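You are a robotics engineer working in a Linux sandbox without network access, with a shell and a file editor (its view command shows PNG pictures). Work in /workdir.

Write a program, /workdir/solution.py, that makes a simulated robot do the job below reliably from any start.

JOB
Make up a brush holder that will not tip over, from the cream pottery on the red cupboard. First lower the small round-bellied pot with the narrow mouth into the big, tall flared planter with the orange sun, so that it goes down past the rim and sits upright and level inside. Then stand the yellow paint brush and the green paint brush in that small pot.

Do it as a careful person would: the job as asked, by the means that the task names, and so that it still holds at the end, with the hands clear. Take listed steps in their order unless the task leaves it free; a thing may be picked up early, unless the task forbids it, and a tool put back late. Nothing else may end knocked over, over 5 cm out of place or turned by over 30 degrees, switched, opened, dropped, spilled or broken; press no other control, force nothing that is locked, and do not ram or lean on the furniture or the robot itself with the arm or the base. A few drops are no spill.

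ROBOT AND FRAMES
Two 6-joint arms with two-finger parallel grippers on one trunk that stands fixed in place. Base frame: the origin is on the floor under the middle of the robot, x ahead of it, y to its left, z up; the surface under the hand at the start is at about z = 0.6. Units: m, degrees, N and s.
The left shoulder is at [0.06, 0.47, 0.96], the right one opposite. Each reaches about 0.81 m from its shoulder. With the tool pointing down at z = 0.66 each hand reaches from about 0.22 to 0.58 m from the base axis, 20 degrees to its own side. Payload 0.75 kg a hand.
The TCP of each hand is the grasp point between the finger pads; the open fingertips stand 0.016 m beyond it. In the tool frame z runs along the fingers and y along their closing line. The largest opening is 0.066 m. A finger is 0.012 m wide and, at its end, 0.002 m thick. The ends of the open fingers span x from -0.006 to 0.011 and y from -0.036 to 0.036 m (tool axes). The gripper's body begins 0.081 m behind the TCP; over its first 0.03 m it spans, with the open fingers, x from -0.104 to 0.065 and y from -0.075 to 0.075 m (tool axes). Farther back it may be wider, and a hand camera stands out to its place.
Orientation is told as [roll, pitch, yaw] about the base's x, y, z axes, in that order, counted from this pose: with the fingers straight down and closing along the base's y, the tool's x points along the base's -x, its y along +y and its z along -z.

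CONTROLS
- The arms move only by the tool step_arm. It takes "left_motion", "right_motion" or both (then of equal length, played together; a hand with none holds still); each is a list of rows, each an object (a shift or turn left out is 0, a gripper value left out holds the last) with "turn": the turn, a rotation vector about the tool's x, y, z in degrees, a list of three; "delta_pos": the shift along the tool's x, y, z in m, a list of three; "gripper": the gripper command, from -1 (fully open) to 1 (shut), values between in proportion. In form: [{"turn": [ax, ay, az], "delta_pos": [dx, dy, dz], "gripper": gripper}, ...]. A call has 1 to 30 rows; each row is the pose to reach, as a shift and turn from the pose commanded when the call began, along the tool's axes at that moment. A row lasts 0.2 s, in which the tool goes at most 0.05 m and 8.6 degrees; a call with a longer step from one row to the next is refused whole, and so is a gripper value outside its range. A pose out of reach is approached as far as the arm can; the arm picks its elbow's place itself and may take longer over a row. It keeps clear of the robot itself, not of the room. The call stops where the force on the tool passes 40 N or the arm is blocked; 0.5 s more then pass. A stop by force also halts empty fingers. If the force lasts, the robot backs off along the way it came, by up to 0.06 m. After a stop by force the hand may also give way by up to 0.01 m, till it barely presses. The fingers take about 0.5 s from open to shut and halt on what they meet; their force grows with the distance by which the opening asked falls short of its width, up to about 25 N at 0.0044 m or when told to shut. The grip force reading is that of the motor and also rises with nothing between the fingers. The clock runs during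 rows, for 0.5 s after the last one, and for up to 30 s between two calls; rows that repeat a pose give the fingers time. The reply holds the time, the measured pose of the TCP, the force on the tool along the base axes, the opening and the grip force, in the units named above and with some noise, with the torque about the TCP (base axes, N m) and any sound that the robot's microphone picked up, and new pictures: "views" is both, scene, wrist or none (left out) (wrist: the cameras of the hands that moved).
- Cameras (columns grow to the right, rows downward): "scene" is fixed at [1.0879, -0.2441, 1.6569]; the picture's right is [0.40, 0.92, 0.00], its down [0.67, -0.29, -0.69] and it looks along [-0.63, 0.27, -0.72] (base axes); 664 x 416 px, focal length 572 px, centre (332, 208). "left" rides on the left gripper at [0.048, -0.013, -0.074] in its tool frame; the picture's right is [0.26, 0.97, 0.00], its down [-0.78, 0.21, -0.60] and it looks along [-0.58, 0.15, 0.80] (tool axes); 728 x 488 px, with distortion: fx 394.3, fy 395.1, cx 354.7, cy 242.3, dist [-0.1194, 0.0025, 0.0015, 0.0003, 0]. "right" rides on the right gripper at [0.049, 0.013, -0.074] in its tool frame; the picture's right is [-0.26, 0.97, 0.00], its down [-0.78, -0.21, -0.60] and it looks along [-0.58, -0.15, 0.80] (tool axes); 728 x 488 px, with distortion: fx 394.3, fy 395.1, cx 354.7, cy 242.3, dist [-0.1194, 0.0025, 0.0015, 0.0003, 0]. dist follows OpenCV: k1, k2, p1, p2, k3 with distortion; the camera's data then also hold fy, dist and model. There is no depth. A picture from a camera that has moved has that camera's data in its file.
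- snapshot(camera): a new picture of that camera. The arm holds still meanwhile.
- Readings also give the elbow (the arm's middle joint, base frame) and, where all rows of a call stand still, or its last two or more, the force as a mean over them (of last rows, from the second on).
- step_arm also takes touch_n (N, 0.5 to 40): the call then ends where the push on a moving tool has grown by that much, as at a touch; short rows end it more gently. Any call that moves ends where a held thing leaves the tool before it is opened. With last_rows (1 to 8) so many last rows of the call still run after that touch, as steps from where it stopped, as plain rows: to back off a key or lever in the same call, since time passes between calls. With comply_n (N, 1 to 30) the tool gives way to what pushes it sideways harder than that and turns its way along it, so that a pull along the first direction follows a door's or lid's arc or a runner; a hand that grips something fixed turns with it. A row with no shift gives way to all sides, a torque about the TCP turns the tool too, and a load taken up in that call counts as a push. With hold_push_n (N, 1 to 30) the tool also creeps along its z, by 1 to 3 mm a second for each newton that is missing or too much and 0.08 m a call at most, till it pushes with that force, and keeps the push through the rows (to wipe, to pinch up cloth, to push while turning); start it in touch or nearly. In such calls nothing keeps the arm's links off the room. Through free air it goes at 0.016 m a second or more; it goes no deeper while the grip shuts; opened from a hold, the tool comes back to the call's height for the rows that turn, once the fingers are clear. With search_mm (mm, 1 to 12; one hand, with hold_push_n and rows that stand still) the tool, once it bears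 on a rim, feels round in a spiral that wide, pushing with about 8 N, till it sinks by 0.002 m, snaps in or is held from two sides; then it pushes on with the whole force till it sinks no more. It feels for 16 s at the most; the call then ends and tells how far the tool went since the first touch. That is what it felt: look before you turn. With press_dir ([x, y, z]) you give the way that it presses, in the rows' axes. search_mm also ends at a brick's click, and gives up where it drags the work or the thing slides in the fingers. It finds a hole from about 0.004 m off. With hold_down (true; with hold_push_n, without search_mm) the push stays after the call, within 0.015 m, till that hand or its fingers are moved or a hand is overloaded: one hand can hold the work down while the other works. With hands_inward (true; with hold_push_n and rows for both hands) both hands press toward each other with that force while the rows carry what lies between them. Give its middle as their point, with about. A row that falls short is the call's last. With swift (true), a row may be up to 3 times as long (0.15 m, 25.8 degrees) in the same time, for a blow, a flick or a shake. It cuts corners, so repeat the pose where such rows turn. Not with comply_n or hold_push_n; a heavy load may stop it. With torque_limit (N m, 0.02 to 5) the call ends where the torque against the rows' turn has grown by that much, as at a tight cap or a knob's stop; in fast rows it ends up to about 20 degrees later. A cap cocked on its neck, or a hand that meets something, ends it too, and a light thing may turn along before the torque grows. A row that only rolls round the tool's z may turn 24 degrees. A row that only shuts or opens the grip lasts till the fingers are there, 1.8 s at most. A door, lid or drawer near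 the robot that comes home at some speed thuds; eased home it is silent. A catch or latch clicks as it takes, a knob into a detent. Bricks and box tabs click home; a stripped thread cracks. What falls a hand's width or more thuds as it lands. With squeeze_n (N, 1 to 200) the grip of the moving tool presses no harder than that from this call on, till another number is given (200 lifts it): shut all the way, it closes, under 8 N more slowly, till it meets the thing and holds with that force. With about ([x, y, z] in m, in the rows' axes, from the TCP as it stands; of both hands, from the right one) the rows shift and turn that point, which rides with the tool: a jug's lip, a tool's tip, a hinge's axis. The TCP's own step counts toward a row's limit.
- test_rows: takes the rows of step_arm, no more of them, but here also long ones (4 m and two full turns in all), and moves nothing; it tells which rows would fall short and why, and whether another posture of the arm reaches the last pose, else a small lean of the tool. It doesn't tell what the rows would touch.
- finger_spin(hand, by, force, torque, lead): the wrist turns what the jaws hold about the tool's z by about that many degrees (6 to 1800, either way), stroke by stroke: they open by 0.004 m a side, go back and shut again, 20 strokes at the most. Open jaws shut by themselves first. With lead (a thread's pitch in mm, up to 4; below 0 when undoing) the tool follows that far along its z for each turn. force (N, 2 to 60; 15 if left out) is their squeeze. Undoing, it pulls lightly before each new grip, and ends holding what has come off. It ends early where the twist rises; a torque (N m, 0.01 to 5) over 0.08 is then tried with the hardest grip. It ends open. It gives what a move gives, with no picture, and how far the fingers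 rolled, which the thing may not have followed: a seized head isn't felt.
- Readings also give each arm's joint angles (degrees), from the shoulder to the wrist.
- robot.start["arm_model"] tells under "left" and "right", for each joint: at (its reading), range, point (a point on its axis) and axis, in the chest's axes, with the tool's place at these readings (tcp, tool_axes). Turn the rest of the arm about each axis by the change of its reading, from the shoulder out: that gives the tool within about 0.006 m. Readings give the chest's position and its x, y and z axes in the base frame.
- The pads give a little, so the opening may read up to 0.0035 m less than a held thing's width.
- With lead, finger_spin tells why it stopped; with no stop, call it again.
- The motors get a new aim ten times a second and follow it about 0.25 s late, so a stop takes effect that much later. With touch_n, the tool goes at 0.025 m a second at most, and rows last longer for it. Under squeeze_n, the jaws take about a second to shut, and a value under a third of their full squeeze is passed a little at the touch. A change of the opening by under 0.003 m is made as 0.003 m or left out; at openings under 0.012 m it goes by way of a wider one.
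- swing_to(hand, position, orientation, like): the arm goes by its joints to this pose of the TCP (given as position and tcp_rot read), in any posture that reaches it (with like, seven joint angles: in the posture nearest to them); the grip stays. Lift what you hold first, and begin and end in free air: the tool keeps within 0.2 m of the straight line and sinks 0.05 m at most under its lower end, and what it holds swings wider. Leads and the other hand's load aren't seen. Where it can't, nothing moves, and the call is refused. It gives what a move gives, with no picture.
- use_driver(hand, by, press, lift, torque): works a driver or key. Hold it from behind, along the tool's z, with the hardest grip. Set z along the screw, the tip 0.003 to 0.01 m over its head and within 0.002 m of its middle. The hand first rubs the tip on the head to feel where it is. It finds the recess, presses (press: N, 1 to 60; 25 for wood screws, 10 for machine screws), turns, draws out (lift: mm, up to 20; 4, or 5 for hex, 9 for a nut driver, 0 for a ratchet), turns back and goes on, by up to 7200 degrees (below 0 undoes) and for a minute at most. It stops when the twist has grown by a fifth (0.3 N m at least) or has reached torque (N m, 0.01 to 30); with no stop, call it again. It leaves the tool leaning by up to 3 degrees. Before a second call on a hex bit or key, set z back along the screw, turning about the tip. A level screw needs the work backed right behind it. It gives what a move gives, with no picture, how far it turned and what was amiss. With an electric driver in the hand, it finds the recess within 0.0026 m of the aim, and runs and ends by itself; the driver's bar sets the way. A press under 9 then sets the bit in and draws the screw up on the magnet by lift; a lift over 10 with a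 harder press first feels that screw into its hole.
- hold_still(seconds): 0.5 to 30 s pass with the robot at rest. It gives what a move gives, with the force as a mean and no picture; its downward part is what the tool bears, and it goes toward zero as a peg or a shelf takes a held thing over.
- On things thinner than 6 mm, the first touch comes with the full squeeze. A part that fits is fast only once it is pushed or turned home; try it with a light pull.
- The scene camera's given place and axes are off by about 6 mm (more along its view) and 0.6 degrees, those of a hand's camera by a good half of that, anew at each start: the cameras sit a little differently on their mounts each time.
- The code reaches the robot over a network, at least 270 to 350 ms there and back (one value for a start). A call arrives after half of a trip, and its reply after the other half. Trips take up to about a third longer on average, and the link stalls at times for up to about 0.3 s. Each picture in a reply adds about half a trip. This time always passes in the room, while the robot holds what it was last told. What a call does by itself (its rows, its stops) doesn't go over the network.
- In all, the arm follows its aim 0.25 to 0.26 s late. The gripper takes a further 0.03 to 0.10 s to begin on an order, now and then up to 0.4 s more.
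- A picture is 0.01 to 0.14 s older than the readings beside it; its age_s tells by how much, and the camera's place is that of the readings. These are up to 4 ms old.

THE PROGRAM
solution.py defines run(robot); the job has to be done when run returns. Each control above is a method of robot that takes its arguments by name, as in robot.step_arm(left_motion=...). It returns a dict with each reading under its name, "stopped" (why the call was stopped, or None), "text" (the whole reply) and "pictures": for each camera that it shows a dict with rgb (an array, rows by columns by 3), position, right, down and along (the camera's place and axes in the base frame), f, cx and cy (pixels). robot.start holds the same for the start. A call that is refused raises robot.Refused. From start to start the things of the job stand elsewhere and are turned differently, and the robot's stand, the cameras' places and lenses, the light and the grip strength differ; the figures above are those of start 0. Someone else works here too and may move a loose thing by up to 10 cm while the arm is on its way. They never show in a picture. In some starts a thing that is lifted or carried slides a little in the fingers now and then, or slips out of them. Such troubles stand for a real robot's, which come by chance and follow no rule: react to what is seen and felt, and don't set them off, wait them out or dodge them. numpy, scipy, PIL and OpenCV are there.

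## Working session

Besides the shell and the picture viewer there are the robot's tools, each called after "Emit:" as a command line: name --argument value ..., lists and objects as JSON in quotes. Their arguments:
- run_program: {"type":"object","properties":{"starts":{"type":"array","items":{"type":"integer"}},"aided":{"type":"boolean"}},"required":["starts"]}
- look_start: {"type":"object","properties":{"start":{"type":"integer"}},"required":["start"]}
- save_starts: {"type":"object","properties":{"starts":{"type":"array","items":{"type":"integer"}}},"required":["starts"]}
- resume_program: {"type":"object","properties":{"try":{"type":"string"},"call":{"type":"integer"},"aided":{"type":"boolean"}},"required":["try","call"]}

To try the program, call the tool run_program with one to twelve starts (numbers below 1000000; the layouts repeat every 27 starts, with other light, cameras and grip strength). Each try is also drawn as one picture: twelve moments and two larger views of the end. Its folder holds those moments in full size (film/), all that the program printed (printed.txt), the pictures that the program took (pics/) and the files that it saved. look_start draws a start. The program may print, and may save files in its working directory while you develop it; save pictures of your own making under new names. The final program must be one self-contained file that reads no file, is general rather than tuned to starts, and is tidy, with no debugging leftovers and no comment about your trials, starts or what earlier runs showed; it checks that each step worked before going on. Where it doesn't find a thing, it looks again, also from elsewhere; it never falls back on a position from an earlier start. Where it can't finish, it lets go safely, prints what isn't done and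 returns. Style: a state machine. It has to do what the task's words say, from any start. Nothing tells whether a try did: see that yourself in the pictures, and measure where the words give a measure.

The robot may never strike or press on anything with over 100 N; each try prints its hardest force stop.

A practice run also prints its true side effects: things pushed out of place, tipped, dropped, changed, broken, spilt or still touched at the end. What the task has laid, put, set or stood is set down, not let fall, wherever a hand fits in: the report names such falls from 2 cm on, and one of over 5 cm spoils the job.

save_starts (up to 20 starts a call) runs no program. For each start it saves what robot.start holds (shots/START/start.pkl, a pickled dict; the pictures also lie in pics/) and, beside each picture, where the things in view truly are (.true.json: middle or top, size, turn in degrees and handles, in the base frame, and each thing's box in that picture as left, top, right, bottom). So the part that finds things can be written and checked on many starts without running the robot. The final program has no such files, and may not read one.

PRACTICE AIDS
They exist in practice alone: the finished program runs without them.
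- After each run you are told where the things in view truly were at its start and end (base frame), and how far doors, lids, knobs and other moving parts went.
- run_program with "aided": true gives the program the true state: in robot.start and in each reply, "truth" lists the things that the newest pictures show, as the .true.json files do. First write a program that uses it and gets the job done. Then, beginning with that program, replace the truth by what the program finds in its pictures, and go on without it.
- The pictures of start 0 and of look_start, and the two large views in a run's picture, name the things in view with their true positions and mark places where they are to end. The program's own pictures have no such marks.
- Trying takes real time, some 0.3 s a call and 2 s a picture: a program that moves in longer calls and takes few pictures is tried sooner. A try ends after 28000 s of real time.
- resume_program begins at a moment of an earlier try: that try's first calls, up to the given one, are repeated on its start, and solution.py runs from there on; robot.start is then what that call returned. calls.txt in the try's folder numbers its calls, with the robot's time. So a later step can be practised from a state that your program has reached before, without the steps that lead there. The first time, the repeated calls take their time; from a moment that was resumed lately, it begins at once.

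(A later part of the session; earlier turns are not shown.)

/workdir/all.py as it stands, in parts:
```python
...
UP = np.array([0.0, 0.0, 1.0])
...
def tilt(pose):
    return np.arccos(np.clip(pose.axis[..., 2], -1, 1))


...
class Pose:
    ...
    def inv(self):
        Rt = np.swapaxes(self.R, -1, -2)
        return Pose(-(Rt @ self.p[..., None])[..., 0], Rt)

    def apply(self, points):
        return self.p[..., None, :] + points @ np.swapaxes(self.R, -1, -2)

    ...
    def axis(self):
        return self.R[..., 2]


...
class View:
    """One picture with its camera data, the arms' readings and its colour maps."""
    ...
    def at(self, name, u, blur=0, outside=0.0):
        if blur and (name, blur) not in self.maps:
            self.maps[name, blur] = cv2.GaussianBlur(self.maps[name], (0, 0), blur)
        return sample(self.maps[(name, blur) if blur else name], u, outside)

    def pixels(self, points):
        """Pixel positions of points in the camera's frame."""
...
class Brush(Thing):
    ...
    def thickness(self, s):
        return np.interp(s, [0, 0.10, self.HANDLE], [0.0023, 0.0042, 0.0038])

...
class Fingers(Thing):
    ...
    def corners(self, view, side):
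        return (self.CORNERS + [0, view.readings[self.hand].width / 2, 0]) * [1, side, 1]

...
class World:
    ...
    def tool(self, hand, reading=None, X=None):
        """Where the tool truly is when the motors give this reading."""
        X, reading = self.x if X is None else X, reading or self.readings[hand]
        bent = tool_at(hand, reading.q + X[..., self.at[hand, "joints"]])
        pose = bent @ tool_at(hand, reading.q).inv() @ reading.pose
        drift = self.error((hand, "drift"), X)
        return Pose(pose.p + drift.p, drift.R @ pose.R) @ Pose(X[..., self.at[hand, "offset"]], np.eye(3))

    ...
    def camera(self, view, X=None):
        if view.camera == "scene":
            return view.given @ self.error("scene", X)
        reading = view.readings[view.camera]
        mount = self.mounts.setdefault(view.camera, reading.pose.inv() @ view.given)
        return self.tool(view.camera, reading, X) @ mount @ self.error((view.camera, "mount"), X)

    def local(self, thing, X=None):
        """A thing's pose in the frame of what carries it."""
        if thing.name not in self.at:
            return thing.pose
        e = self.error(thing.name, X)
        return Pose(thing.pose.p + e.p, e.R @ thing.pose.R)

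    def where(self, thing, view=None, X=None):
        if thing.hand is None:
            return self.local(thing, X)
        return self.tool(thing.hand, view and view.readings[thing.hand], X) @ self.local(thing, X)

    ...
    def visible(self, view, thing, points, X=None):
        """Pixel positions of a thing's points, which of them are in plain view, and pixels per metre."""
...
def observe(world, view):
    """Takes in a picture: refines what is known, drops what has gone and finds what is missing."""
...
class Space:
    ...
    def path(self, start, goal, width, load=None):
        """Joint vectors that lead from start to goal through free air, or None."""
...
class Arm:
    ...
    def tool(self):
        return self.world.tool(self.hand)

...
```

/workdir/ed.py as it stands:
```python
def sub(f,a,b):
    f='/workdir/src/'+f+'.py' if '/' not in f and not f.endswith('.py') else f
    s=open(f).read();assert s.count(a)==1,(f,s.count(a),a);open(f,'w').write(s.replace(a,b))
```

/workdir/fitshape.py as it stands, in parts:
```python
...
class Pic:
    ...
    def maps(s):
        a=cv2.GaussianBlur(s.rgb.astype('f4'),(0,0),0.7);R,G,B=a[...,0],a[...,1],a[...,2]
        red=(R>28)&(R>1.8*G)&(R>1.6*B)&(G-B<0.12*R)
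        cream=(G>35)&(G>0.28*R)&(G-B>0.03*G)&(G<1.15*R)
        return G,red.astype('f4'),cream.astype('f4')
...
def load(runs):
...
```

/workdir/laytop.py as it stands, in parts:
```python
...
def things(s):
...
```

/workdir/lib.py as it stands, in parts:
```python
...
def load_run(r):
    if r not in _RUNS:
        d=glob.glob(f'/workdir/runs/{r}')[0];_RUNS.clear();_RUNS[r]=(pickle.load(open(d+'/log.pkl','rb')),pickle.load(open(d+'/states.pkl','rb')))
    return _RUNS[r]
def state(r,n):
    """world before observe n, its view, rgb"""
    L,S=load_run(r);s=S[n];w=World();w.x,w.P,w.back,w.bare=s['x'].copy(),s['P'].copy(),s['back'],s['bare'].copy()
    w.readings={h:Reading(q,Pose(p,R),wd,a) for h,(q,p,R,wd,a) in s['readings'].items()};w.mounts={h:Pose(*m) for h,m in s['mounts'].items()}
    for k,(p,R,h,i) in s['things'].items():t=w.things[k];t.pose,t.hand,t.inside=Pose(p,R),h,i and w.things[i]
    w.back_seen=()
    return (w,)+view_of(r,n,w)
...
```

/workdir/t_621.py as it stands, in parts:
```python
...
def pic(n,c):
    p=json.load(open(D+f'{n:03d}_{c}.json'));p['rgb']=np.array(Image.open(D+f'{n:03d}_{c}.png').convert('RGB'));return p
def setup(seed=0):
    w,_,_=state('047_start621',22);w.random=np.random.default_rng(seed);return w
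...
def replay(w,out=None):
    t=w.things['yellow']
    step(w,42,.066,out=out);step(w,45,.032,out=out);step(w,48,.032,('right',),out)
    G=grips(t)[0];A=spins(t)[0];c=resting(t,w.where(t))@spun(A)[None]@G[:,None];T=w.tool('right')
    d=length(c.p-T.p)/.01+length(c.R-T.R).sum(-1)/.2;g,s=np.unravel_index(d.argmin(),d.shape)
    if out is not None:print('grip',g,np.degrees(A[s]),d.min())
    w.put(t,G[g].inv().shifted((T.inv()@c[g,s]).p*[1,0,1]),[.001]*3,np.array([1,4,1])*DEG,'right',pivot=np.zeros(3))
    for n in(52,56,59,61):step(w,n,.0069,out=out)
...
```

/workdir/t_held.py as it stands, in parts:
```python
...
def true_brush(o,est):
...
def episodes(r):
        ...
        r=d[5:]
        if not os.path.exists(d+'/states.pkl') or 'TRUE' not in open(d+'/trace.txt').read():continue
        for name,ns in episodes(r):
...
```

```bash
cd /workdir && cat > t_fin.py <<'EOF'
from t_621 import *
w=setup();replay(w);p=pic(56,'right');v=View('right',p,w.readings)
seen=w.camera(v).inv()@w.tool('right');im=(255*(p['rgb'][:,:,::-1]/255.)**.55).astype('u1').copy();k=2
im=cv2.resize(im,None,fx=k,fy=k,interpolation=cv2.INTER_CUBIC)
print('cam',seen.inv().p*1e3)
for z in(-14,-20,-30,-40,-50,-60):
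    xs=np.array([10,15,20,25,30]);u=v.pixels(seen.apply(np.c_[xs,3.5+0*xs,z+0*xs]/1e3))
    for x,q in zip(xs,u):
        c=tuple(int(a) for a in k*(q+.25));cv2.circle(im,c,2,(0,255,0),-1);cv2.putText(im,f'{x},{z}',(c[0]+4,c[1]),0,.33,(0,255,255))
cv2.imwrite('t.png',im[250:,550:1150])
EOF
python3 t_fin.py
```

```text
cam [ 51.731  13.975 -79.432]
```

View /workdir/t.png

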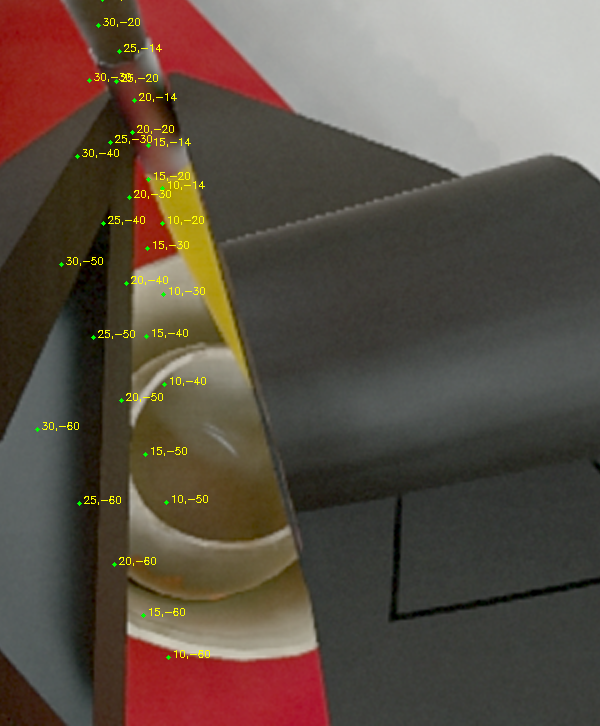

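Emit:
run_program --starts '[610,611,613,615,616,617,618,619,620,474]' --aided true

```text
start 610: the program ran to its end; ended at 185 s after 76 calls; force stops 0; side effects: none; picture: runs/049_start610/film.png
truly, at the start (base frame, m): sun pinch pot middle [0.438, 0.066, 0.641], turned 43.0 degrees; sun planter top [0.365, 0.205, 0.607], turned -53.0 degrees; paint brush middle [0.286, 0.002, 0.604], turned 118.0 degrees; sun cup top [0.438, 0.066, 0.607], turned 43.0 degrees; paint brush middle [0.577, 0.164, 0.604], turned 129.0 degrees; envelope pack middle [0.499, 0.389, 1.024], turned -45.0 degrees; saucer middle [0.654, 0.287, 1.03], turned -53.0 degrees; voucher stand middle [0.554, 0.451, 1.105], turned -45.0 degrees; cream bud vase middle [0.654, 0.287, 1.078], turned -53.0 degrees; striped mug middle [0.403, 0.53, 1.051], turned -45.0 degrees; sun planter middle [0.365, 0.205, 0.657], turned -53.0 degrees; candle holder middle [0.736, 0.205, 1.039], turned -45.0 degrees; key bunch middle [0.183, 0.234, 0.61], turned -25.0 degrees; sun bowl middle [0.555, -0.019, 0.636], turned -65.0 degrees; rota sheet middle [0.174, 0.227, 0.601], its own corners [[0.06, 0.292, 0.601], [0.08, 0.134, 0.6], [0.289, 0.161, 0.605], [0.267, 0.32, 0.6]], 100% lying open
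truly, at the end (base frame, m): sun pinch pot middle [0.367, 0.205, 0.648], turned 95.0 degrees; sun planter top [0.365, 0.205, 0.607], turned -53.0 degrees; paint brush middle [0.346, 0.225, 0.69], turned 133.0 degrees; sun cup top [0.367, 0.205, 0.614], turned 95.0 degrees; paint brush middle [0.398, 0.212, 0.702], turned -7.0 degrees; striped mug middle [0.403, 0.53, 1.051], turned -45.0 degrees; envelope pack middle [0.499, 0.389, 1.024], turned -45.0 degrees; voucher stand middle [0.554, 0.451, 1.105], turned -45.0 degrees; cream bud vase middle [0.654, 0.287, 1.078], turned -53.0 degrees; saucer middle [0.654, 0.287, 1.03], turned -53.0 degrees
truly, parts that move: red cupboard right door turns from 0 (shut) to 110 (open) degrees: 0 at the start, 0 to 0 on the way, 0 at the end
Done: the pot sits in the planter and both brushes stand in it

start 611: the program ran to its end; ended at 218 s after 93 calls; force stops 0; side effects: none; picture: runs/049_start611/film.png
truly, at the start (base frame, m): sun pinch pot middle [0.413, 0.121, 0.641], turned -53.0 degrees; sun planter top [0.359, 0.305, 0.607], turned -124.0 degrees; paint brush middle [0.277, 0.042, 0.604], turned 125.0 degrees; paint brush middle [0.547, 0.209, 0.604], turned -21.0 degrees; envelope pack middle [0.464, 0.424, 1.024], turned -45.0 degrees; saucer middle [0.618, 0.322, 1.03], turned -53.0 degrees; voucher stand middle [0.519, 0.487, 1.105], turned -45.0 degrees; cream bud vase middle [0.618, 0.322, 1.078], turned -53.0 degrees; sun planter middle [0.359, 0.305, 0.657], turned -124.0 degrees; candle holder middle [0.7, 0.24, 1.039], turned -45.0 degrees; candle middle [0.7, 0.24, 1.135], turned -45.0 degrees; sun bowl middle [0.52, 0.017, 0.636], turned -65.0 degrees; key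 bunch middle [0.148, 0.269, 0.61], turned -25.0 degrees; rota sheet middle [0.139, 0.262, 0.601], its own corners [[0.024, 0.328, 0.601], [0.045, 0.169, 0.6], [0.253, 0.197, 0.605], [0.232, 0.355, 0.6]], 100% lying open; doodled cup middle [0.587, -0.134, 0.635], turned -53.0 degrees
truly, at the end (base frame, m): sun pinch pot middle [0.362, 0.305, 0.648], turned 36.0 degrees; sun planter top [0.359, 0.305, 0.607], turned -124.0 degrees; paint brush middle [0.392, 0.302, 0.69], turned 4.0 degrees; sun cup top [0.362, 0.305, 0.614], turned 36.0 degrees; paint brush middle [0.336, 0.288, 0.691], turned -135.0 degrees; envelope pack middle [0.464, 0.424, 1.024], turned -45.0 degrees; voucher stand middle [0.519, 0.487, 1.105], turned -45.0 degrees; cream bud vase middle [0.618, 0.322, 1.078], turned -53.0 degrees; saucer middle [0.618, 0.322, 1.03], turned -53.0 degrees; sun planter middle [0.359, 0.305, 0.656], turned -124.0 degrees
truly, parts that move: red cupboard right door turns from 0 (shut) to 110 (open) degrees: 0 at the start, 0 to 0 on the way, 0 at the end
Done: the pot sits in the planter and both brushes stand in it

start 613: the program ran to its end; ended at 215 s after 93 calls; force stops 0; side effects: none; picture: runs/049_start613/film.png
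truly, at the start (base frame, m): sun pinch pot middle [0.449, 0.085, 0.641], turned -53.0 degrees; sun planter top [0.365, 0.205, 0.607], turned -53.0 degrees; paint brush middle [0.373, -0.068, 0.604], turned 103.0 degrees; paint brush middle [0.491, 0.262, 0.604], turned -46.0 degrees; envelope pack middle [0.499, 0.389, 1.024], turned -45.0 degrees; striped mug middle [0.403, 0.53, 1.051], turned -45.0 degrees; voucher stand middle [0.554, 0.451, 1.105], turned -45.0 degrees; saucer middle [0.654, 0.287, 1.03], turned -53.0 degrees; cream bud vase middle [0.654, 0.287, 1.078], turned -53.0 degrees; sun planter middle [0.365, 0.205, 0.657], turned -53.0 degrees; glazed vase middle [0.29, 0.643, 1.086], turned 88.0 degrees; candle holder middle [0.736, 0.205, 1.039], turned -45.0 degrees; sun bowl middle [0.555, -0.019, 0.636], turned -65.0 degrees; candle middle [0.736, 0.205, 1.135], turned -45.0 degrees; key bunch middle [0.183, 0.234, 0.61], turned -25.0 degrees; rota sheet middle [0.174, 0.227, 0.601], its own corners [[0.06, 0.292, 0.601], [0.08, 0.134, 0.6], [0.289, 0.161, 0.605], [0.267, 0.32, 0.6]], 100% lying open
truly, at the end (base frame, m): sun pinch pot middle [0.369, 0.204, 0.648], turned 6.0 degrees; sun planter top [0.365, 0.205, 0.607], turned -53.0 degrees; paint brush middle [0.395, 0.189, 0.69], turned -21.0 degrees; sun cup top [0.369, 0.204, 0.614], turned 6.0 degrees; paint brush middle [0.356, 0.23, 0.691], turned 130.0 degrees; striped mug middle [0.403, 0.53, 1.051], turned -45.0 degrees; envelope pack middle [0.499, 0.389, 1.024], turned -45.0 degrees; glazed vase middle [0.29, 0.643, 1.086], turned 88.0 degrees; voucher stand middle [0.554, 0.451, 1.105], turned -45.0 degrees; glazed pinch pot middle [0.205, 0.728, 1.051], turned -126.0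 degrees; cream bud vase middle [0.654, 0.287, 1.078], turned -53.0 degrees; saucer middle [0.654, 0.287, 1.03], turned -53.0 degrees
truly, parts that move: red cupboard right door turns from 0 (shut) to 110 (open) degrees: 0 at the start, 0 to 0 on the way, 0 at the end
Done: the pot sits in the planter and both brushes stand in it

start 615: the program ran to its end; ended at 198 s after 78 calls; force stops 0; side effects: none; picture: runs/049_start615/film.png
truly, at the start (base frame, m): sun pinch pot middle [0.378, -0.307, 0.641], turned -98.0 degrees; paint brush middle [0.241, -0.406, 0.604], turned 86.0 degrees; sun cup top [0.378, -0.307, 0.607], turned -98.0 degrees; paint brush middle [0.518, -0.371, 0.604], turned -78.0 degrees; key bunch middle [0.295, -0.014, 0.61], turned -70.0 degrees; rota sheet middle [0.283, -0.013, 0.601], its own corners [[0.249, 0.115, 0.601], [0.152, -0.012, 0.6], [0.318, -0.14, 0.605], [0.415, -0.013, 0.6]], 100% lying open; sun planter middle [0.484, -0.116, 0.657], turned 152.0 degrees; sun bowl middle [0.379, -0.456, 0.636], turned -110.0 degrees; envelope pack middle [0.628, -0.128, 1.024], turned -90.0 degrees; saucer middle [0.665, -0.309, 1.03], turned -98.0 degrees; striped mug middle [0.66, 0.04, 1.051], turned -90.0 degrees; candle holder middle [0.665, -0.425, 1.039], turned -90.0 degrees; cream bud vase middle [0.665, -0.309, 1.078], turned -98.0 degrees; doodled cup middle [0.32, -0.61, 0.635], turned -98.0 degrees; candle middle [0.665, -0.425, 1.135], turned -90.0 degrees; card holder middle [0.661, -0.543, 1.072], turned -90.0 degrees
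truly, at the end (base frame, m): sun pinch pot middle [0.486, -0.115, 0.648], turned -159.0 degrees; paint brush middle [0.487, -0.145, 0.689], turned -86.0 degrees; paint brush middle [0.493, -0.086, 0.691], turned 92.0 degrees; cream bud vase middle [0.665, -0.309, 1.078], turned -98.0 degrees; saucer middle [0.665, -0.309, 1.03], turned -98.0 degrees; candle middle [0.665, -0.425, 1.135], turned -90.0 degrees; candle holder middle [0.665, -0.425, 1.039], turned -90.0 degrees; glazed vase middle [0.66, 0.2, 1.086], turned 43.0 degrees; envelope pack middle [0.628, -0.128, 1.024], turned -90.0 degrees; card pack middle [0.662, -0.543, 1.059], turned -90.0 degrees; card holder middle [0.661, -0.543, 1.072], turned -90.0 degrees
Done: the pot sits in the planter and both brushes stand in it

start 616: the program ran to its end; ended at 246 s after 101 calls; force stops 0; side effects: none; picture: runs/049_start616/film.png
truly, at the start (base frame, m): sun pinch pot middle [0.413, 0.121, 0.641], turned -53.0 degrees; sun planter top [0.33, 0.241, 0.607], turned -53.0 degrees; paint brush middle [0.403, -0.059, 0.604], turned -34.0 degrees; sun cup top [0.413, 0.121, 0.607], turned -53.0 degrees; paint brush middle [0.569, 0.162, 0.604], turned 132.0 degrees; envelope pack middle [0.464, 0.424, 1.024], turned -45.0 degrees; saucer middle [0.618, 0.322, 1.03], turned -53.0 degrees; cream bud vase middle [0.618, 0.322, 1.078], turned -53.0 degrees; voucher stand middle [0.519, 0.487, 1.105], turned -45.0 degrees; sun planter middle [0.33, 0.241, 0.657], turned -53.0 degrees; striped mug middle [0.368, 0.566, 1.051], turned -45.0 degrees; candle holder middle [0.7, 0.241, 1.039], turned -45.0 degrees; sun bowl middle [0.52, 0.017, 0.636], turned -65.0 degrees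; candle middle [0.7, 0.241, 1.135], turned -45.0 degrees; doodled cup middle [0.587, -0.134, 0.635], turned -53.0 degrees; key bunch middle [0.147, 0.269, 0.61], turned -25.0 degrees
truly, at the end (base frame, m): sun pinch pot middle [0.331, 0.239, 0.648], turned 28.0 degrees; sun planter top [0.33, 0.241, 0.607], turned -53.0 degrees; paint brush middle [0.361, 0.235, 0.691], turned 4.0 degrees; sun cup top [0.331, 0.239, 0.614], turned 28.0 degrees; paint brush middle [0.307, 0.256, 0.689], turned 155.0 degrees; envelope pack middle [0.464, 0.424, 1.024], turned -45.0 degrees; striped mug middle [0.368, 0.566, 1.051], turned -45.0 degrees; voucher stand middle [0.519, 0.487, 1.105], turned -45.0 degrees; cream bud vase middle [0.618, 0.322, 1.078], turned -53.0 degrees; saucer middle [0.618, 0.322, 1.03], turned -53.0 degrees; candle middle [0.7, 0.241, 1.135], turned -45.0 degrees; candle holder middle [0.7, 0.241, 1.039], turned -45.0 degrees
truly, parts that move: red cupboard right door turns from 0 (shut) to 110 (open) degrees: 0 at the start, 0 to 0 on the way, 0 at the end
Done: the pot sits in the planter and both brushes stand in it

start 617: the program ran to its end; ended at 278 s after 115 calls; force stops 0; side effects: none; picture: runs/049_start617/film.png
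truly, at the start (base frame, m): sun pinch pot middle [0.343, -0.205, 0.641], turned -3.0 degrees; paint brush middle [0.249, -0.282, 0.604], turned 73.0 degrees; sun cup top [0.343, -0.205, 0.607], turned -3.0 degrees; paint brush middle [0.538, -0.324, 0.604], turned -101.0 degrees; envelope pack middle [0.628, -0.028, 1.024], turned -90.0 degrees; candle holder middle [0.665, -0.325, 1.039], turned -90.0 degrees; sun bowl middle [0.379, -0.356, 0.636], turned -110.0 degrees; card pack middle [0.662, -0.443, 1.059], turned -90.0 degrees; card holder middle [0.661, -0.443, 1.072], turned -90.0 degrees; key bunch middle [0.295, 0.086, 0.61], turned -70.0 degrees; terracotta cup middle [0.625, -0.558, 1.054], turned -98.0 degrees; candle middle [0.665, -0.325, 1.135], turned -90.0 degrees; rota sheet middle [0.283, 0.087, 0.601], its own corners [[0.249, 0.215, 0.601], [0.152, 0.088, 0.6], [0.318, -0.04, 0.605], [0.415, 0.087, 0.6]], 100% lying open; saucer middle [0.665, -0.209, 1.03], turned -98.0 degrees; sun planter middle [0.502, -0.038, 0.657], turned -116.0 degrees; cream bud vase middle [0.665, -0.209, 1.078], turned -98.0 degrees
truly, at the end (base frame, m): sun pinch pot middle [0.504, -0.036, 0.648], turned -127.0 degrees; paint brush middle [0.51, -0.064, 0.689], turned -76.0 degrees; sun cup top [0.504, -0.036, 0.614], turned -127.0 degrees; paint brush middle [0.484, -0.012, 0.694], turned 152.0 degrees; candle middle [0.665, -0.325, 1.135], turned -90.0 degrees; candle holder middle [0.665, -0.325, 1.039], turned -90.0 degrees; card pack middle [0.662, -0.443, 1.059], turned -90.0 degrees; glazed vase middle [0.66, 0.3, 1.086], turned 43.0 degrees; card holder middle [0.661, -0.443, 1.072], turned -90.0 degrees; terracotta cup middle [0.625, -0.558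, 1.054], turned -98.0 degrees; cream bud vase middle [0.665, -0.209, 1.078], turned -98.0 degrees; saucer middle [0.665, -0.209, 1.03], turned -98.0 degrees
Setback: the pot does not go down to its place
Done: the pot sits in the planter and both brushes stand in it

start 618: the program ran to its end; ended at 197 s after 79 calls; force stops 0; side effects: none; picture: runs/049_start618/film.png
truly, at the start (base frame, m): sun pinch pot middle [0.413, 0.121, 0.641], turned -53.0 degrees; sun planter top [0.357, 0.364, 0.607], turned -146.0 degrees; paint brush middle [0.282, -0.009, 0.604], turned 145.0 degrees; paint brush middle [0.424, 0.27, 0.604], turned 53.0 degrees; envelope pack middle [0.464, 0.424, 1.024], turned -45.0 degrees; striped mug middle [0.368, 0.566, 1.051], turned -45.0 degrees; sun planter middle [0.357, 0.364, 0.657], turned -146.0 degrees; voucher stand middle [0.519, 0.487, 1.105], turned -45.0 degrees; sun bowl middle [0.52, 0.017, 0.636], turned -65.0 degrees; saucer middle [0.618, 0.322, 1.03], turned -53.0 degrees; key bunch middle [0.147, 0.269, 0.61], turned -25.0 degrees; rota sheet middle [0.139, 0.262, 0.601], its own corners [[0.024, 0.328, 0.601], [0.045, 0.169, 0.6], [0.253, 0.197, 0.605], [0.232, 0.355, 0.6]], 100% lying open; cream bud vase middle [0.618, 0.322, 1.078], turned -53.0 degrees; glazed vase middle [0.254, 0.679, 1.086], turned 88.0 degrees; doodled cup middle [0.587, -0.134, 0.635], turned -53.0 degrees; candle holder middle [0.7, 0.241, 1.039], turned -45.0 degrees
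truly, at the end (base frame, m): sun pinch pot middle [0.359, 0.364, 0.648], turned 106.0 degrees; sun planter top [0.357, 0.364, 0.607], turned -146.0 degrees; paint brush middle [0.387, 0.369, 0.689], turned 14.0 degrees; sun cup top [0.359, 0.364, 0.614], turned 106.0 degrees; paint brush middle [0.327, 0.367, 0.694], turned 149.0 degrees; envelope pack middle [0.464, 0.424, 1.024], turned -45.0 degrees; striped mug middle [0.368, 0.566, 1.051], turned -45.0 degrees; voucher stand middle [0.519, 0.487, 1.105], turned -45.0 degrees; glazed vase middle [0.254, 0.679, 1.086], turned 88.0 degrees; cream bud vase middle [0.618, 0.322, 1.078], turned -53.0 degrees; saucer middle [0.618, 0.322, 1.03], turned -53.0 degrees; glazed pinch pot middle [0.169, 0.764, 1.051], turned -126.0 degrees; sun planter middle [0.357, 0.364, 0.656], turned -146.0 degrees; candle middle [0.7, 0.241, 1.135], turned -45.0 degrees; candle holder middle [0.7, 0.241, 1.039], turned -45.0 degrees
Done: the pot sits in the planter and both brushes stand in it

start 619: the program ran to its end; ended at 277 s after 107 calls; force stops 0; side effects: none; picture: runs/049_start619/film.png
truly, at the start (base frame, m): sun pinch pot middle [0.428, -0.257, 0.641], turned -98.0 degrees; paint brush middle [0.255, -0.265, 0.604], turned -108.0 degrees; sun cup top [0.428, -0.257, 0.607], turned -98.0 degrees; paint brush middle [0.558, -0.293, 0.604], turned 84.0 degrees; key bunch middle [0.345, 0.036, 0.61], turned -70.0 degrees; rota sheet middle [0.333, 0.037, 0.601], its own corners [[0.299, 0.165, 0.601], [0.202, 0.038, 0.6], [0.368, -0.09, 0.605], [0.465, 0.037, 0.6]], 100% lying open; sun bowl middle [0.429, -0.406, 0.636], turned -110.0 degrees; sun planter middle [0.527, -0.07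, 0.657], turned -127.0 degrees; candle holder middle [0.715, -0.375, 1.039], turned -90.0 degrees; doodled cup middle [0.37, -0.56, 0.635], turned -98.0 degrees; saucer middle [0.715, -0.259, 1.03], turned -98.0 degrees; cream bud vase middle [0.715, -0.259, 1.078], turned -98.0 degrees; envelope pack middle [0.678, -0.078, 1.024], turned -90.0 degrees; striped mug middle [0.71, 0.09, 1.051], turned -90.0 degrees
truly, at the end (base frame, m): sun pinch pot middle [0.529, -0.066, 0.648], turned 66.0 degrees; paint brush middle [0.504, -0.051, 0.689], turned 151.0 degrees; paint brush middle [0.499, -0.059, 0.691], turned 151.0 degrees
truly, parts that move: red cupboard right door turns from 0 (shut) to 110 (open) degrees: 0 at the start, 0 to 0 on the way, 0 at the end
Done: the pot sits in the planter and both brushes stand in it

start 620: the program ran to its end; ended at 449 s after 185 calls; force stops 1, the hardest at 40 N; side effects: none; picture: runs/049_start620/film.png
truly, at the start (base frame, m): sun pinch pot middle [0.449, 0.085, 0.641], turned -53.0 degrees; sun planter top [0.365, 0.205, 0.607], turned -53.0 degrees; paint brush middle [0.313, 0.002, 0.604], turned 136.0 degrees; sun cup top [0.449, 0.085, 0.607], turned -53.0 degrees; paint brush middle [0.515, 0.228, 0.604], turned -57.0 degrees; envelope pack middle [0.499, 0.389, 1.024], turned -45.0 degrees; voucher stand middle [0.554, 0.451, 1.105], turned -45.0 degrees; striped mug middle [0.403, 0.53, 1.051], turned -45.0 degrees; saucer middle [0.654, 0.287, 1.03], turned -53.0 degrees; cream bud vase middle [0.654, 0.287, 1.078], turned -53.0 degrees; sun planter middle [0.365, 0.205, 0.657], turned -53.0 degrees; candle holder middle [0.736, 0.205, 1.039], turned -45.0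 degrees; sun bowl middle [0.555, -0.019, 0.636], turned -65.0 degrees; key bunch middle [0.183, 0.234, 0.61], turned -25.0 degrees; rota sheet middle [0.174, 0.227, 0.601], its own corners [[0.06, 0.292, 0.601], [0.08, 0.134, 0.6], [0.289, 0.161, 0.605], [0.267, 0.32, 0.6]], 100% lying open
truly, at the end (base frame, m): sun pinch pot middle [0.368, 0.204, 0.648], turned 69.0 degrees; sun planter top [0.365, 0.205, 0.607], turned -53.0 degrees; paint brush middle [0.345, 0.222, 0.689], turned 141.0 degrees; sun cup top [0.368, 0.204, 0.614], turned 69.0 degrees; paint brush middle [0.393, 0.186, 0.693], turned -15.0 degrees; striped mug middle [0.403, 0.53, 1.051], turned -45.0 degrees; envelope pack middle [0.499, 0.389, 1.024], turned -45.0 degrees; voucher stand middle [0.554, 0.451, 1.105], turned -45.0 degrees; cream bud vase middle [0.654, 0.287, 1.078], turned -53.0 degrees; saucer middle [0.654, 0.287, 1.03], turned -53.0 degrees
truly, parts that move: red cupboard right door turns from 0 (shut) to 110 (open) degrees: 0 at the start, 0 to 0 on the way, 0 at the end
Setback: the left arm stopped in row 8 (left hand): the held thing left the tool; the commanded pose is now the measured one
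Setback: the left arm stopped in row 9 (left hand): the held thing left the tool; the commanded pose is now the measured one
Setback: the right arm stopped in row 6 (right hand): the held thing left the tool; the commanded pose is now the measured one
Setback: the right arm stopped in row 2 (right hand): the force on the tool passed its limit at 40 N (the readings are from after the stop); the commanded pose is now the measured one
Done: the pot sits in the planter and both brushes stand in it

start 474: the program ran to its end; ended at 256 s after 104 calls; force stops 0; side effects: none; picture: runs/049_start474/film.png
truly, at the start (base frame, m): sun pinch pot middle [0.378, -0.057, 0.641], turned -98.0 degrees; sun planter top [0.454, 0.137, 0.607], turned -5.0 degrees; paint brush middle [0.222, 0.021, 0.604], turned 120.0 degrees; sun cup top [0.378, -0.057, 0.607], turned -98.0 degrees; paint brush middle [0.525, -0.134, 0.604], turned -60.0 degrees; envelope pack middle [0.628, 0.122, 1.024], turned -90.0 degrees; sun planter middle [0.454, 0.137, 0.657], turned -5.0 degrees; candle holder middle [0.665, -0.175, 1.039], turned -90.0 degrees; card pack middle [0.662, -0.294, 1.059], turned -90.0 degrees; card holder middle [0.661, -0.294, 1.072], turned -90.0 degrees; candle middle [0.665, -0.175, 1.135], turned -90.0 degrees; striped mug middle [0.66, 0.29, 1.051], turned -90.0 degrees; terracotta cup middle [0.625, -0.408, 1.054], turned -98.0 degrees; saucer middle [0.665, -0.06, 1.03], turned -98.0 degrees; cream bud vase middle [0.665, -0.06, 1.078], turned -98.0 degrees; voucher stand middle [0.711, 0.127, 1.105], turned -90.0 degrees
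truly, at the end (base frame, m): sun pinch pot middle [0.457, 0.138, 0.648], turned -14.0 degrees; sun planter top [0.454, 0.137, 0.607], turned -5.0 degrees; paint brush middle [0.469, 0.164, 0.69], turned 72.0 degrees; sun cup top [0.457, 0.137, 0.614], turned -14.0 degrees; paint brush middle [0.424, 0.133, 0.701], turned -164.0 degrees; terracotta cup middle [0.625, -0.408, 1.054], turned -98.0 degrees; card pack middle [0.662, -0.294, 1.059], turned -90.0 degrees; striped mug middle [0.66, 0.29, 1.051], turned -90.0 degrees; card holder middle [0.661, -0.294, 1.072], turned -90.0 degrees; glazed vase middle [0.66, 0.45, 1.086], turned 43.0 degrees; envelope pack middle [0.628, 0.122, 1.024], turned -90.0 degrees; candle middle [0.665, -0.175, 1.135], turned -90.0 degrees; candle holder middle [0.665, -0.175, 1.039], turned -90.0 degrees; pink bud vase middle [0.69, -0.483, 1.096], turned -98.0 degrees
Done: the pot sits in the planter and both brushes stand in it
```

```bash
cd /workdir; python3 t_held.py '049*' '047*' '024*' '023*' > held_old.txt 2>&1; cat > e.py <<'EOF'
from ed import sub
sub('c_things','''        """Marks the fingers in their own camera's picture, where they may mirror the red top."""
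        for side in (-1, 1):
            u = view.pixels(seen.apply(self.corners(view, side)))
            u[[0, 3]] += 8 * (u[[0, 3]] - u[[1, 2]])
            for name in ("red", "bare", "ground"):
                cv2.fillPoly(view.maps[name], [np.round(u).astype("i4")], 0)
''','''        """Marks the fingers in their own camera's picture, where they hide things and may mirror the red top."""
        clear = np.ones(view.size[::-1], "u1")
        for side in (-1, 1):
            u = view.pixels(seen.apply(self.corners(view, side)))
            u[[0, 3]] += 8 * (u[[0, 3]] - u[[1, 2]])
            cv2.fillPoly(clear, [np.round(u).astype("i4")], 0)
        for name in ("red", "bare", "ground"):
            view.maps[name] *= clear
        view.maps["from fingers"] = cv2.distanceTransform(clear, cv2.DIST_L2, 5)
''')
sub('d_world','''                u, ok, scale = self.visible(view, thing, points, x)
                if ok.any():
''','''                u, ok, scale = self.visible(view, thing, points, x)
                if isinstance(thing, Brush) and thing.hand == view.camera:      # it may run behind a finger
                    in_front = self.local(thing, x).apply(points)[:, 0] > -0.012
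                    ok &= in_front | (view.at("from fingers", u) > 3 + thing.thickness(points[:, 2]) * scale[:, 0])
                if ok.any():
''')
EOF
python3 e.py; python3 t_621.py | tail -9; python3 t_held.py '049*' '047*' '024*' '023*' > held_new.txt 2>&1; paste -d'|' <(cut -c1-90 held_old.txt | awk '{printf "%-85s\n",$0}') <(cut -d' ' -f4- held_new.txt | cut -c1-90)
```

```text
52 s pot@[346,178,607]t4 pla[346,184,600]t0 yel*[271,-11,642]t91y-37 [13 18] local axis [ 0.91 -0.01 -0.4 ] foot [200.  43. 644.]
52 r pot@[346,178,607]t4 pla[346,184,600]t0 yel*[271,-11,642]t91y-37 None local axis [ 0.91 -0.01 -0.4 ] foot [200.  43. 644.]
56 s pot@[346,178,607]t4 pla[346,184,600]t0 yel*[313,172,828]t23y-168 [ 0 18] local axis [ 0.91 -0.01 -0.4 ] foot [347. 179. 745.]
56 r pot@[346,178,607]t4 pla[345,184,600]t0 yel*[314,171,827]t23y-169 [1 1] local axis [ 0.92 -0.01 -0.4 ] foot [348. 178. 744.]
59 s pot@[346,178,607]t4 pla[345,184,600]t0 yel*[316,176,789]t24y-155 [ 4 18] local axis [ 0.92 -0.01 -0.4 ] foot [350. 191. 707.]
59 r pot@[346,178,607]t4 pla[345,184,600]t0 yel*[316,175,789]t24y-155 [1 1] local axis [ 0.92 -0.01 -0.4 ] foot [350. 191. 707.]
61 s pot@[346,178,607]t4 pla[345,184,600]t0 yel*[317,174,806]t24y-156 [ 2 18] local axis [ 0.92 -0.   -0.4 ] foot [350. 189. 723.]
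61 r pot@[346,178,607]t4 pla[345,184,600]t0 yel*[317,174,806]t24y-156 [1 1] local axis [ 0.92 -0.   -0.4 ] foot [350. 189. 723.]
clear 0.0457634969651699
049_start474 yel 23 6/4(-6) 5/7(6) 4/8(7) 4/7(7)                                     |5/4(-6) 5/7(6) 4/8(7) 4/7(7) 
049_start474 gre 51 26/25(10) 35/33(4) 35/33(2) 37/33(0) 39/33(1) <<<                |25/25(10) 35/33(4) 35/33(2) 36/33(0) 37/33(1) 
049_start610 yel 23 6/7(-6) 6/7(2) 6/7(2) 6/7(0)                                     |9/7(-9) 6/7(1) 6/7(2) 6/7(0) 
049_start610 gre 38 15/15(-11) 16/17(6) 16/17(7) 16/17(8)                            |14/15(-11) 17/17(6) 17/17(7) 18/17(8) 
049_start611 yel 23 5/6(-3) 5/8(4) 6/8(4) 6/8(4)                                     |5/6(-3) 5/8(4) 6/8(4) 6/8(3) 
049_start611 gre 48 16/16(0) 16/16(3) 16/16(4) 16/16(4)                              |17/16(-0) 16/16(2) 16/16(4) 16/16(4) 
049_start613 yel 23 16/16(-4) 14/17(8) 14/16(9) 14/16(9)                             |15/15(-5) 14/17(7) 13/16(9) 14/16(9) 
049_start613 gre 48 16/16(-1) 16/18(5) 16/17(5) 15/17(5)                             |16/16(1) 16/18(5) 16/17(5) 15/17(5) 
049_start615 yel 23 15/14(-8) 15/17(10) 15/17(11) 15/17(9)                           |13/14(-7) 16/17(11) 15/17(14) 15/17(13) 
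049_start615 gre 38 26/26(13) 26/27(4) 26/27(4) 27/27(3)                             |26/26(13) 26/27(3) 26/27(4) 26/27(3) 
049_start616 yel 35 15/16(-2) 15/17(9) 15/17(9) 16/16(8)                             |15/16(-2) 15/17(9) 16/17(8) 16/16(8) 
049_start616 gre 50 16/16(-4) 16/17(5) 15/17(3) 16/17(5)                             |16/16(-4) 17/17(4) 18/17(3) 18/17(5) 
049_start617 yel 48 9/14(7) 15/16(4) 15/16(4) 14/16(3)                               |14/14(8) 15/16(5) 15/16(5) 15/16(5) 
049_start617 gre 63 21/25(-5) 26/26(2) 25/26(5) 26/26(3)                             |21/25(-5) 25/26(3) 25/26(5) 26/26(3) 
049_start618 yel 23 5/4(-6) 5/8(6) 5/7(7) 6/7(9)                                     |5/4(-6) 5/8(7) 6/7(9) 7/7(13) 
049_start618 gre 38 5/4(6) 4/6(3) 4/6(1) 5/6(1)                                      |5/4(5) 4/6(2) 4/6(1) 5/6(0) 
049_start619 yel 43 15/15(6) 15/17(6) 15/17(6) 14/16(5)                              |14/15(6) 14/17(6) 14/17(6) 14/16(5) 
049_start619 gre 58 6/7(-9) 6/7(1) 6/6(-0) 8/4(0)                                    |5/3(-8) 4/7(2) 8/6(1) 8/4(2) 
049_start620 yel 49 15/14(3) 15/17(6) 15/16(5) 15/16(6)                              |15/14(3) 15/17(6) 15/16(5) 15/16(6) 
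049_start620 gre 110 15/15(0) 15/17(6) 15/16(6) 15/17(8)                             |15/15(0) 15/17(6) 15/16(6) 15/17(10) 
047_start612 yel 35 15/15(-0) 15/17(7) 15/17(6) 14/17(5)                             |15/15(-0) 15/17(7) 15/17(6) 15/17(6) 
047_start612 gre 59 4/4(3) 5/6(4) 5/6(4) 6/6(4)                                      |4/4(3) 6/6(4) 6/6(5) 6/6(4) 
047_start614 yel 43 25/26(-3) 29/31(6) 29/31(7) 29/31(8)                             |25/26(-3) 30/31(6) 30/31(7) 30/31(6) 
047_start614 gre 58 5/4(4) 19/16(4) 18/20(5) 18/20(5) 18/19(6)                       |7/7(4) 18/16(5) 18/20(6) 18/20(5) 18/19(7) 
047_start621 yel 27 26/26(10) 23/25(1) 20/25(-3) 16/24(-2) <<<                       |25/25(7) 25/25(1) 25/25(1) 25/24(3) 
047_start621 gre 52 26/25(6) 27/25(5) 29/25(10) 29/26(8)                             |26/25(6) 27/25(5) 27/25(7) 27/26(6) 
024_start48 yel 53 16/15(-3) 15/18(7) 14/17(7) 13/17(6)                              |15/15(-3) 16/18(7) 15/17(7) 15/17(7) 
024_start48 gre 79 5/4(8) 5/6(8) 5/6(8) 4/7(7)                                       |5/4(8) 5/6(8) 5/6(8) 4/7(10) 
024_start54 yel 36 24/23(1) 21/25(3) 20/25(1) 17/23(2)                               |24/23(1) 24/25(3) 22/25(2) 18/23(3) 
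024_start54 gre 75 26/26(2) 25/21(6) 25/23(8) 25/22(10) 25/34(12) 26/26(13)          |28/26(4) 29/21(6) 29/23(8) 30/22(12) 30/34(16) 30/26(15) <<<
024_start55 yel 38 9/9(25) 11/13(8) 11/12(5) 12/12(7)                                |10/9(26) 11/13(10) 12/12(5) 12/12(7) 
024_start55 gre 84 24/23(-2) 26/24(4) 25/24(4) 25/25(4)                              |23/23(-3) 26/24(2) 26/24(3) 25/25(4) 
024_start56 yel 34 6/8(9) 7/10(11) 7/9(11) 7/9(11)                                   |7/9(8) 7/10(8) 7/9(8) 7/9(7) 
024_start56 gre 60 27/26(-5) 26/28(4) 26/27(4) 26/28(5)                              |26/26(-6) 28/28(5) 28/27(6) 27/28(6) 
023_start40 yel 26 16/16(3) 18/19(4) 17/17(5) 17/17(5)                               |16/16(2) 19/19(4) 17/17(5) 17/17(5) 
023_start40 yel 38 25/24(5) 24/26(3) 25/26(3) 27/28(5) 27/27(4)                      |25/24(4) 24/26(3) 24/26(3) 25/27(3) 25/26(3) 
023_start40 yel 66 34/35(5) 35/34(4) 35/35(6) 35/34(6)                               |35/35(5) 35/34(4) 34/35(5) 36/34(6) 
023_start40 gre 81 16/16(-5) 16/17(4) 16/17(5) 15/17(5)                              |15/16(-5) 16/17(4) 16/17(5) 15/17(5) 
023_start53 yel 65 -4/-4(2) -4/-2(5) -3/-3(6) -5/-3(5)                               |-4/-4(2) -4/-2(5) -4/-3(6) -5/-3(5) 
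023_start53 gre 90 -2/4(2) 5/5(6) 5/7(5) 5/7(5) 6/8(4)                               |-2/4(2) 5/5(6) 5/7(5) 5/7(5) 6/8(4) 
120 pitch err mean -1.1 rms 2.2 p90 3.2 max 7.7 slide mean 5.1 sd 2.6                |mean -0.6 rms 2.1 p90 2.6 max 8.6 slide mean 5.4 sd 2.7
```

```bash
cd /workdir && cat > t_head.py <<'EOF'
from t_held import *
import os
if not os.path.exists('heads.pkl'):
  H=[]
  for pat in('049*','047*','024*','023*'):
    for d in sorted(glob.glob('runs/'+pat)):
        r=d[5:]
        if not os.path.exists(d+'/states.pkl') or 'TRUE' not in open(d+'/trace.txt').read():continue
        L,S=load_run(r)
        for name,ns in episodes(r):
            for n in ns:
                if S[n]['camera']=='scene' or n+1>=len(S):continue
                w,v,rgb=state(r,n);observe(w,v);t=w.things[name]
                if t.hand!=v.camera or w.local(t).axis[0]<0:continue
                seen=w.camera(v).inv()@w.where(t,v);P=w.where(t,v);T=true_brush(L[S[n]['call']][2],P)
                st=-(w.local(t).p-[.003,0,.013])@w.local(t).axis
                u=v.pixels(seen.apply(np.array([.129,.155,.18])[:,None]*UP))
                H.append((r,n,name,st,u,rgb,np.degrees(tilt(P))))
  pickle.dump(H,open('heads.pkl','wb'))
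H=[h for h in pickle.load(open('heads.pkl','rb')) if h[3]>.095];print(len(H));tiles=[]
for r,n,name,st,u,rgb,tl in H[1::3][:48]:
    im=(255*(rgb[:,:,::-1]/255.)**.7).astype('u1').copy()
    for q in u:cv2.circle(im,(int(q[0]),int(q[1])),2,(255,255,0),-1)
    x=int(np.clip(u[1,0]-70,0,728-140));c=im[:270,x:x+140].copy();cv2.putText(c,f'{r[9:]}:{n} s{1e3*st:.0f}',(2,262),0,.4,(0,255,255));tiles.append(c)
tiles+=[0*tiles[0]]*(-len(tiles)%12)
cv2.imwrite('t.png',np.vstack([np.hstack(tiles[i:i+12]) for i in range(0,len(tiles),12)]))
EOF
python3 t_head.py
```

```text
190
```

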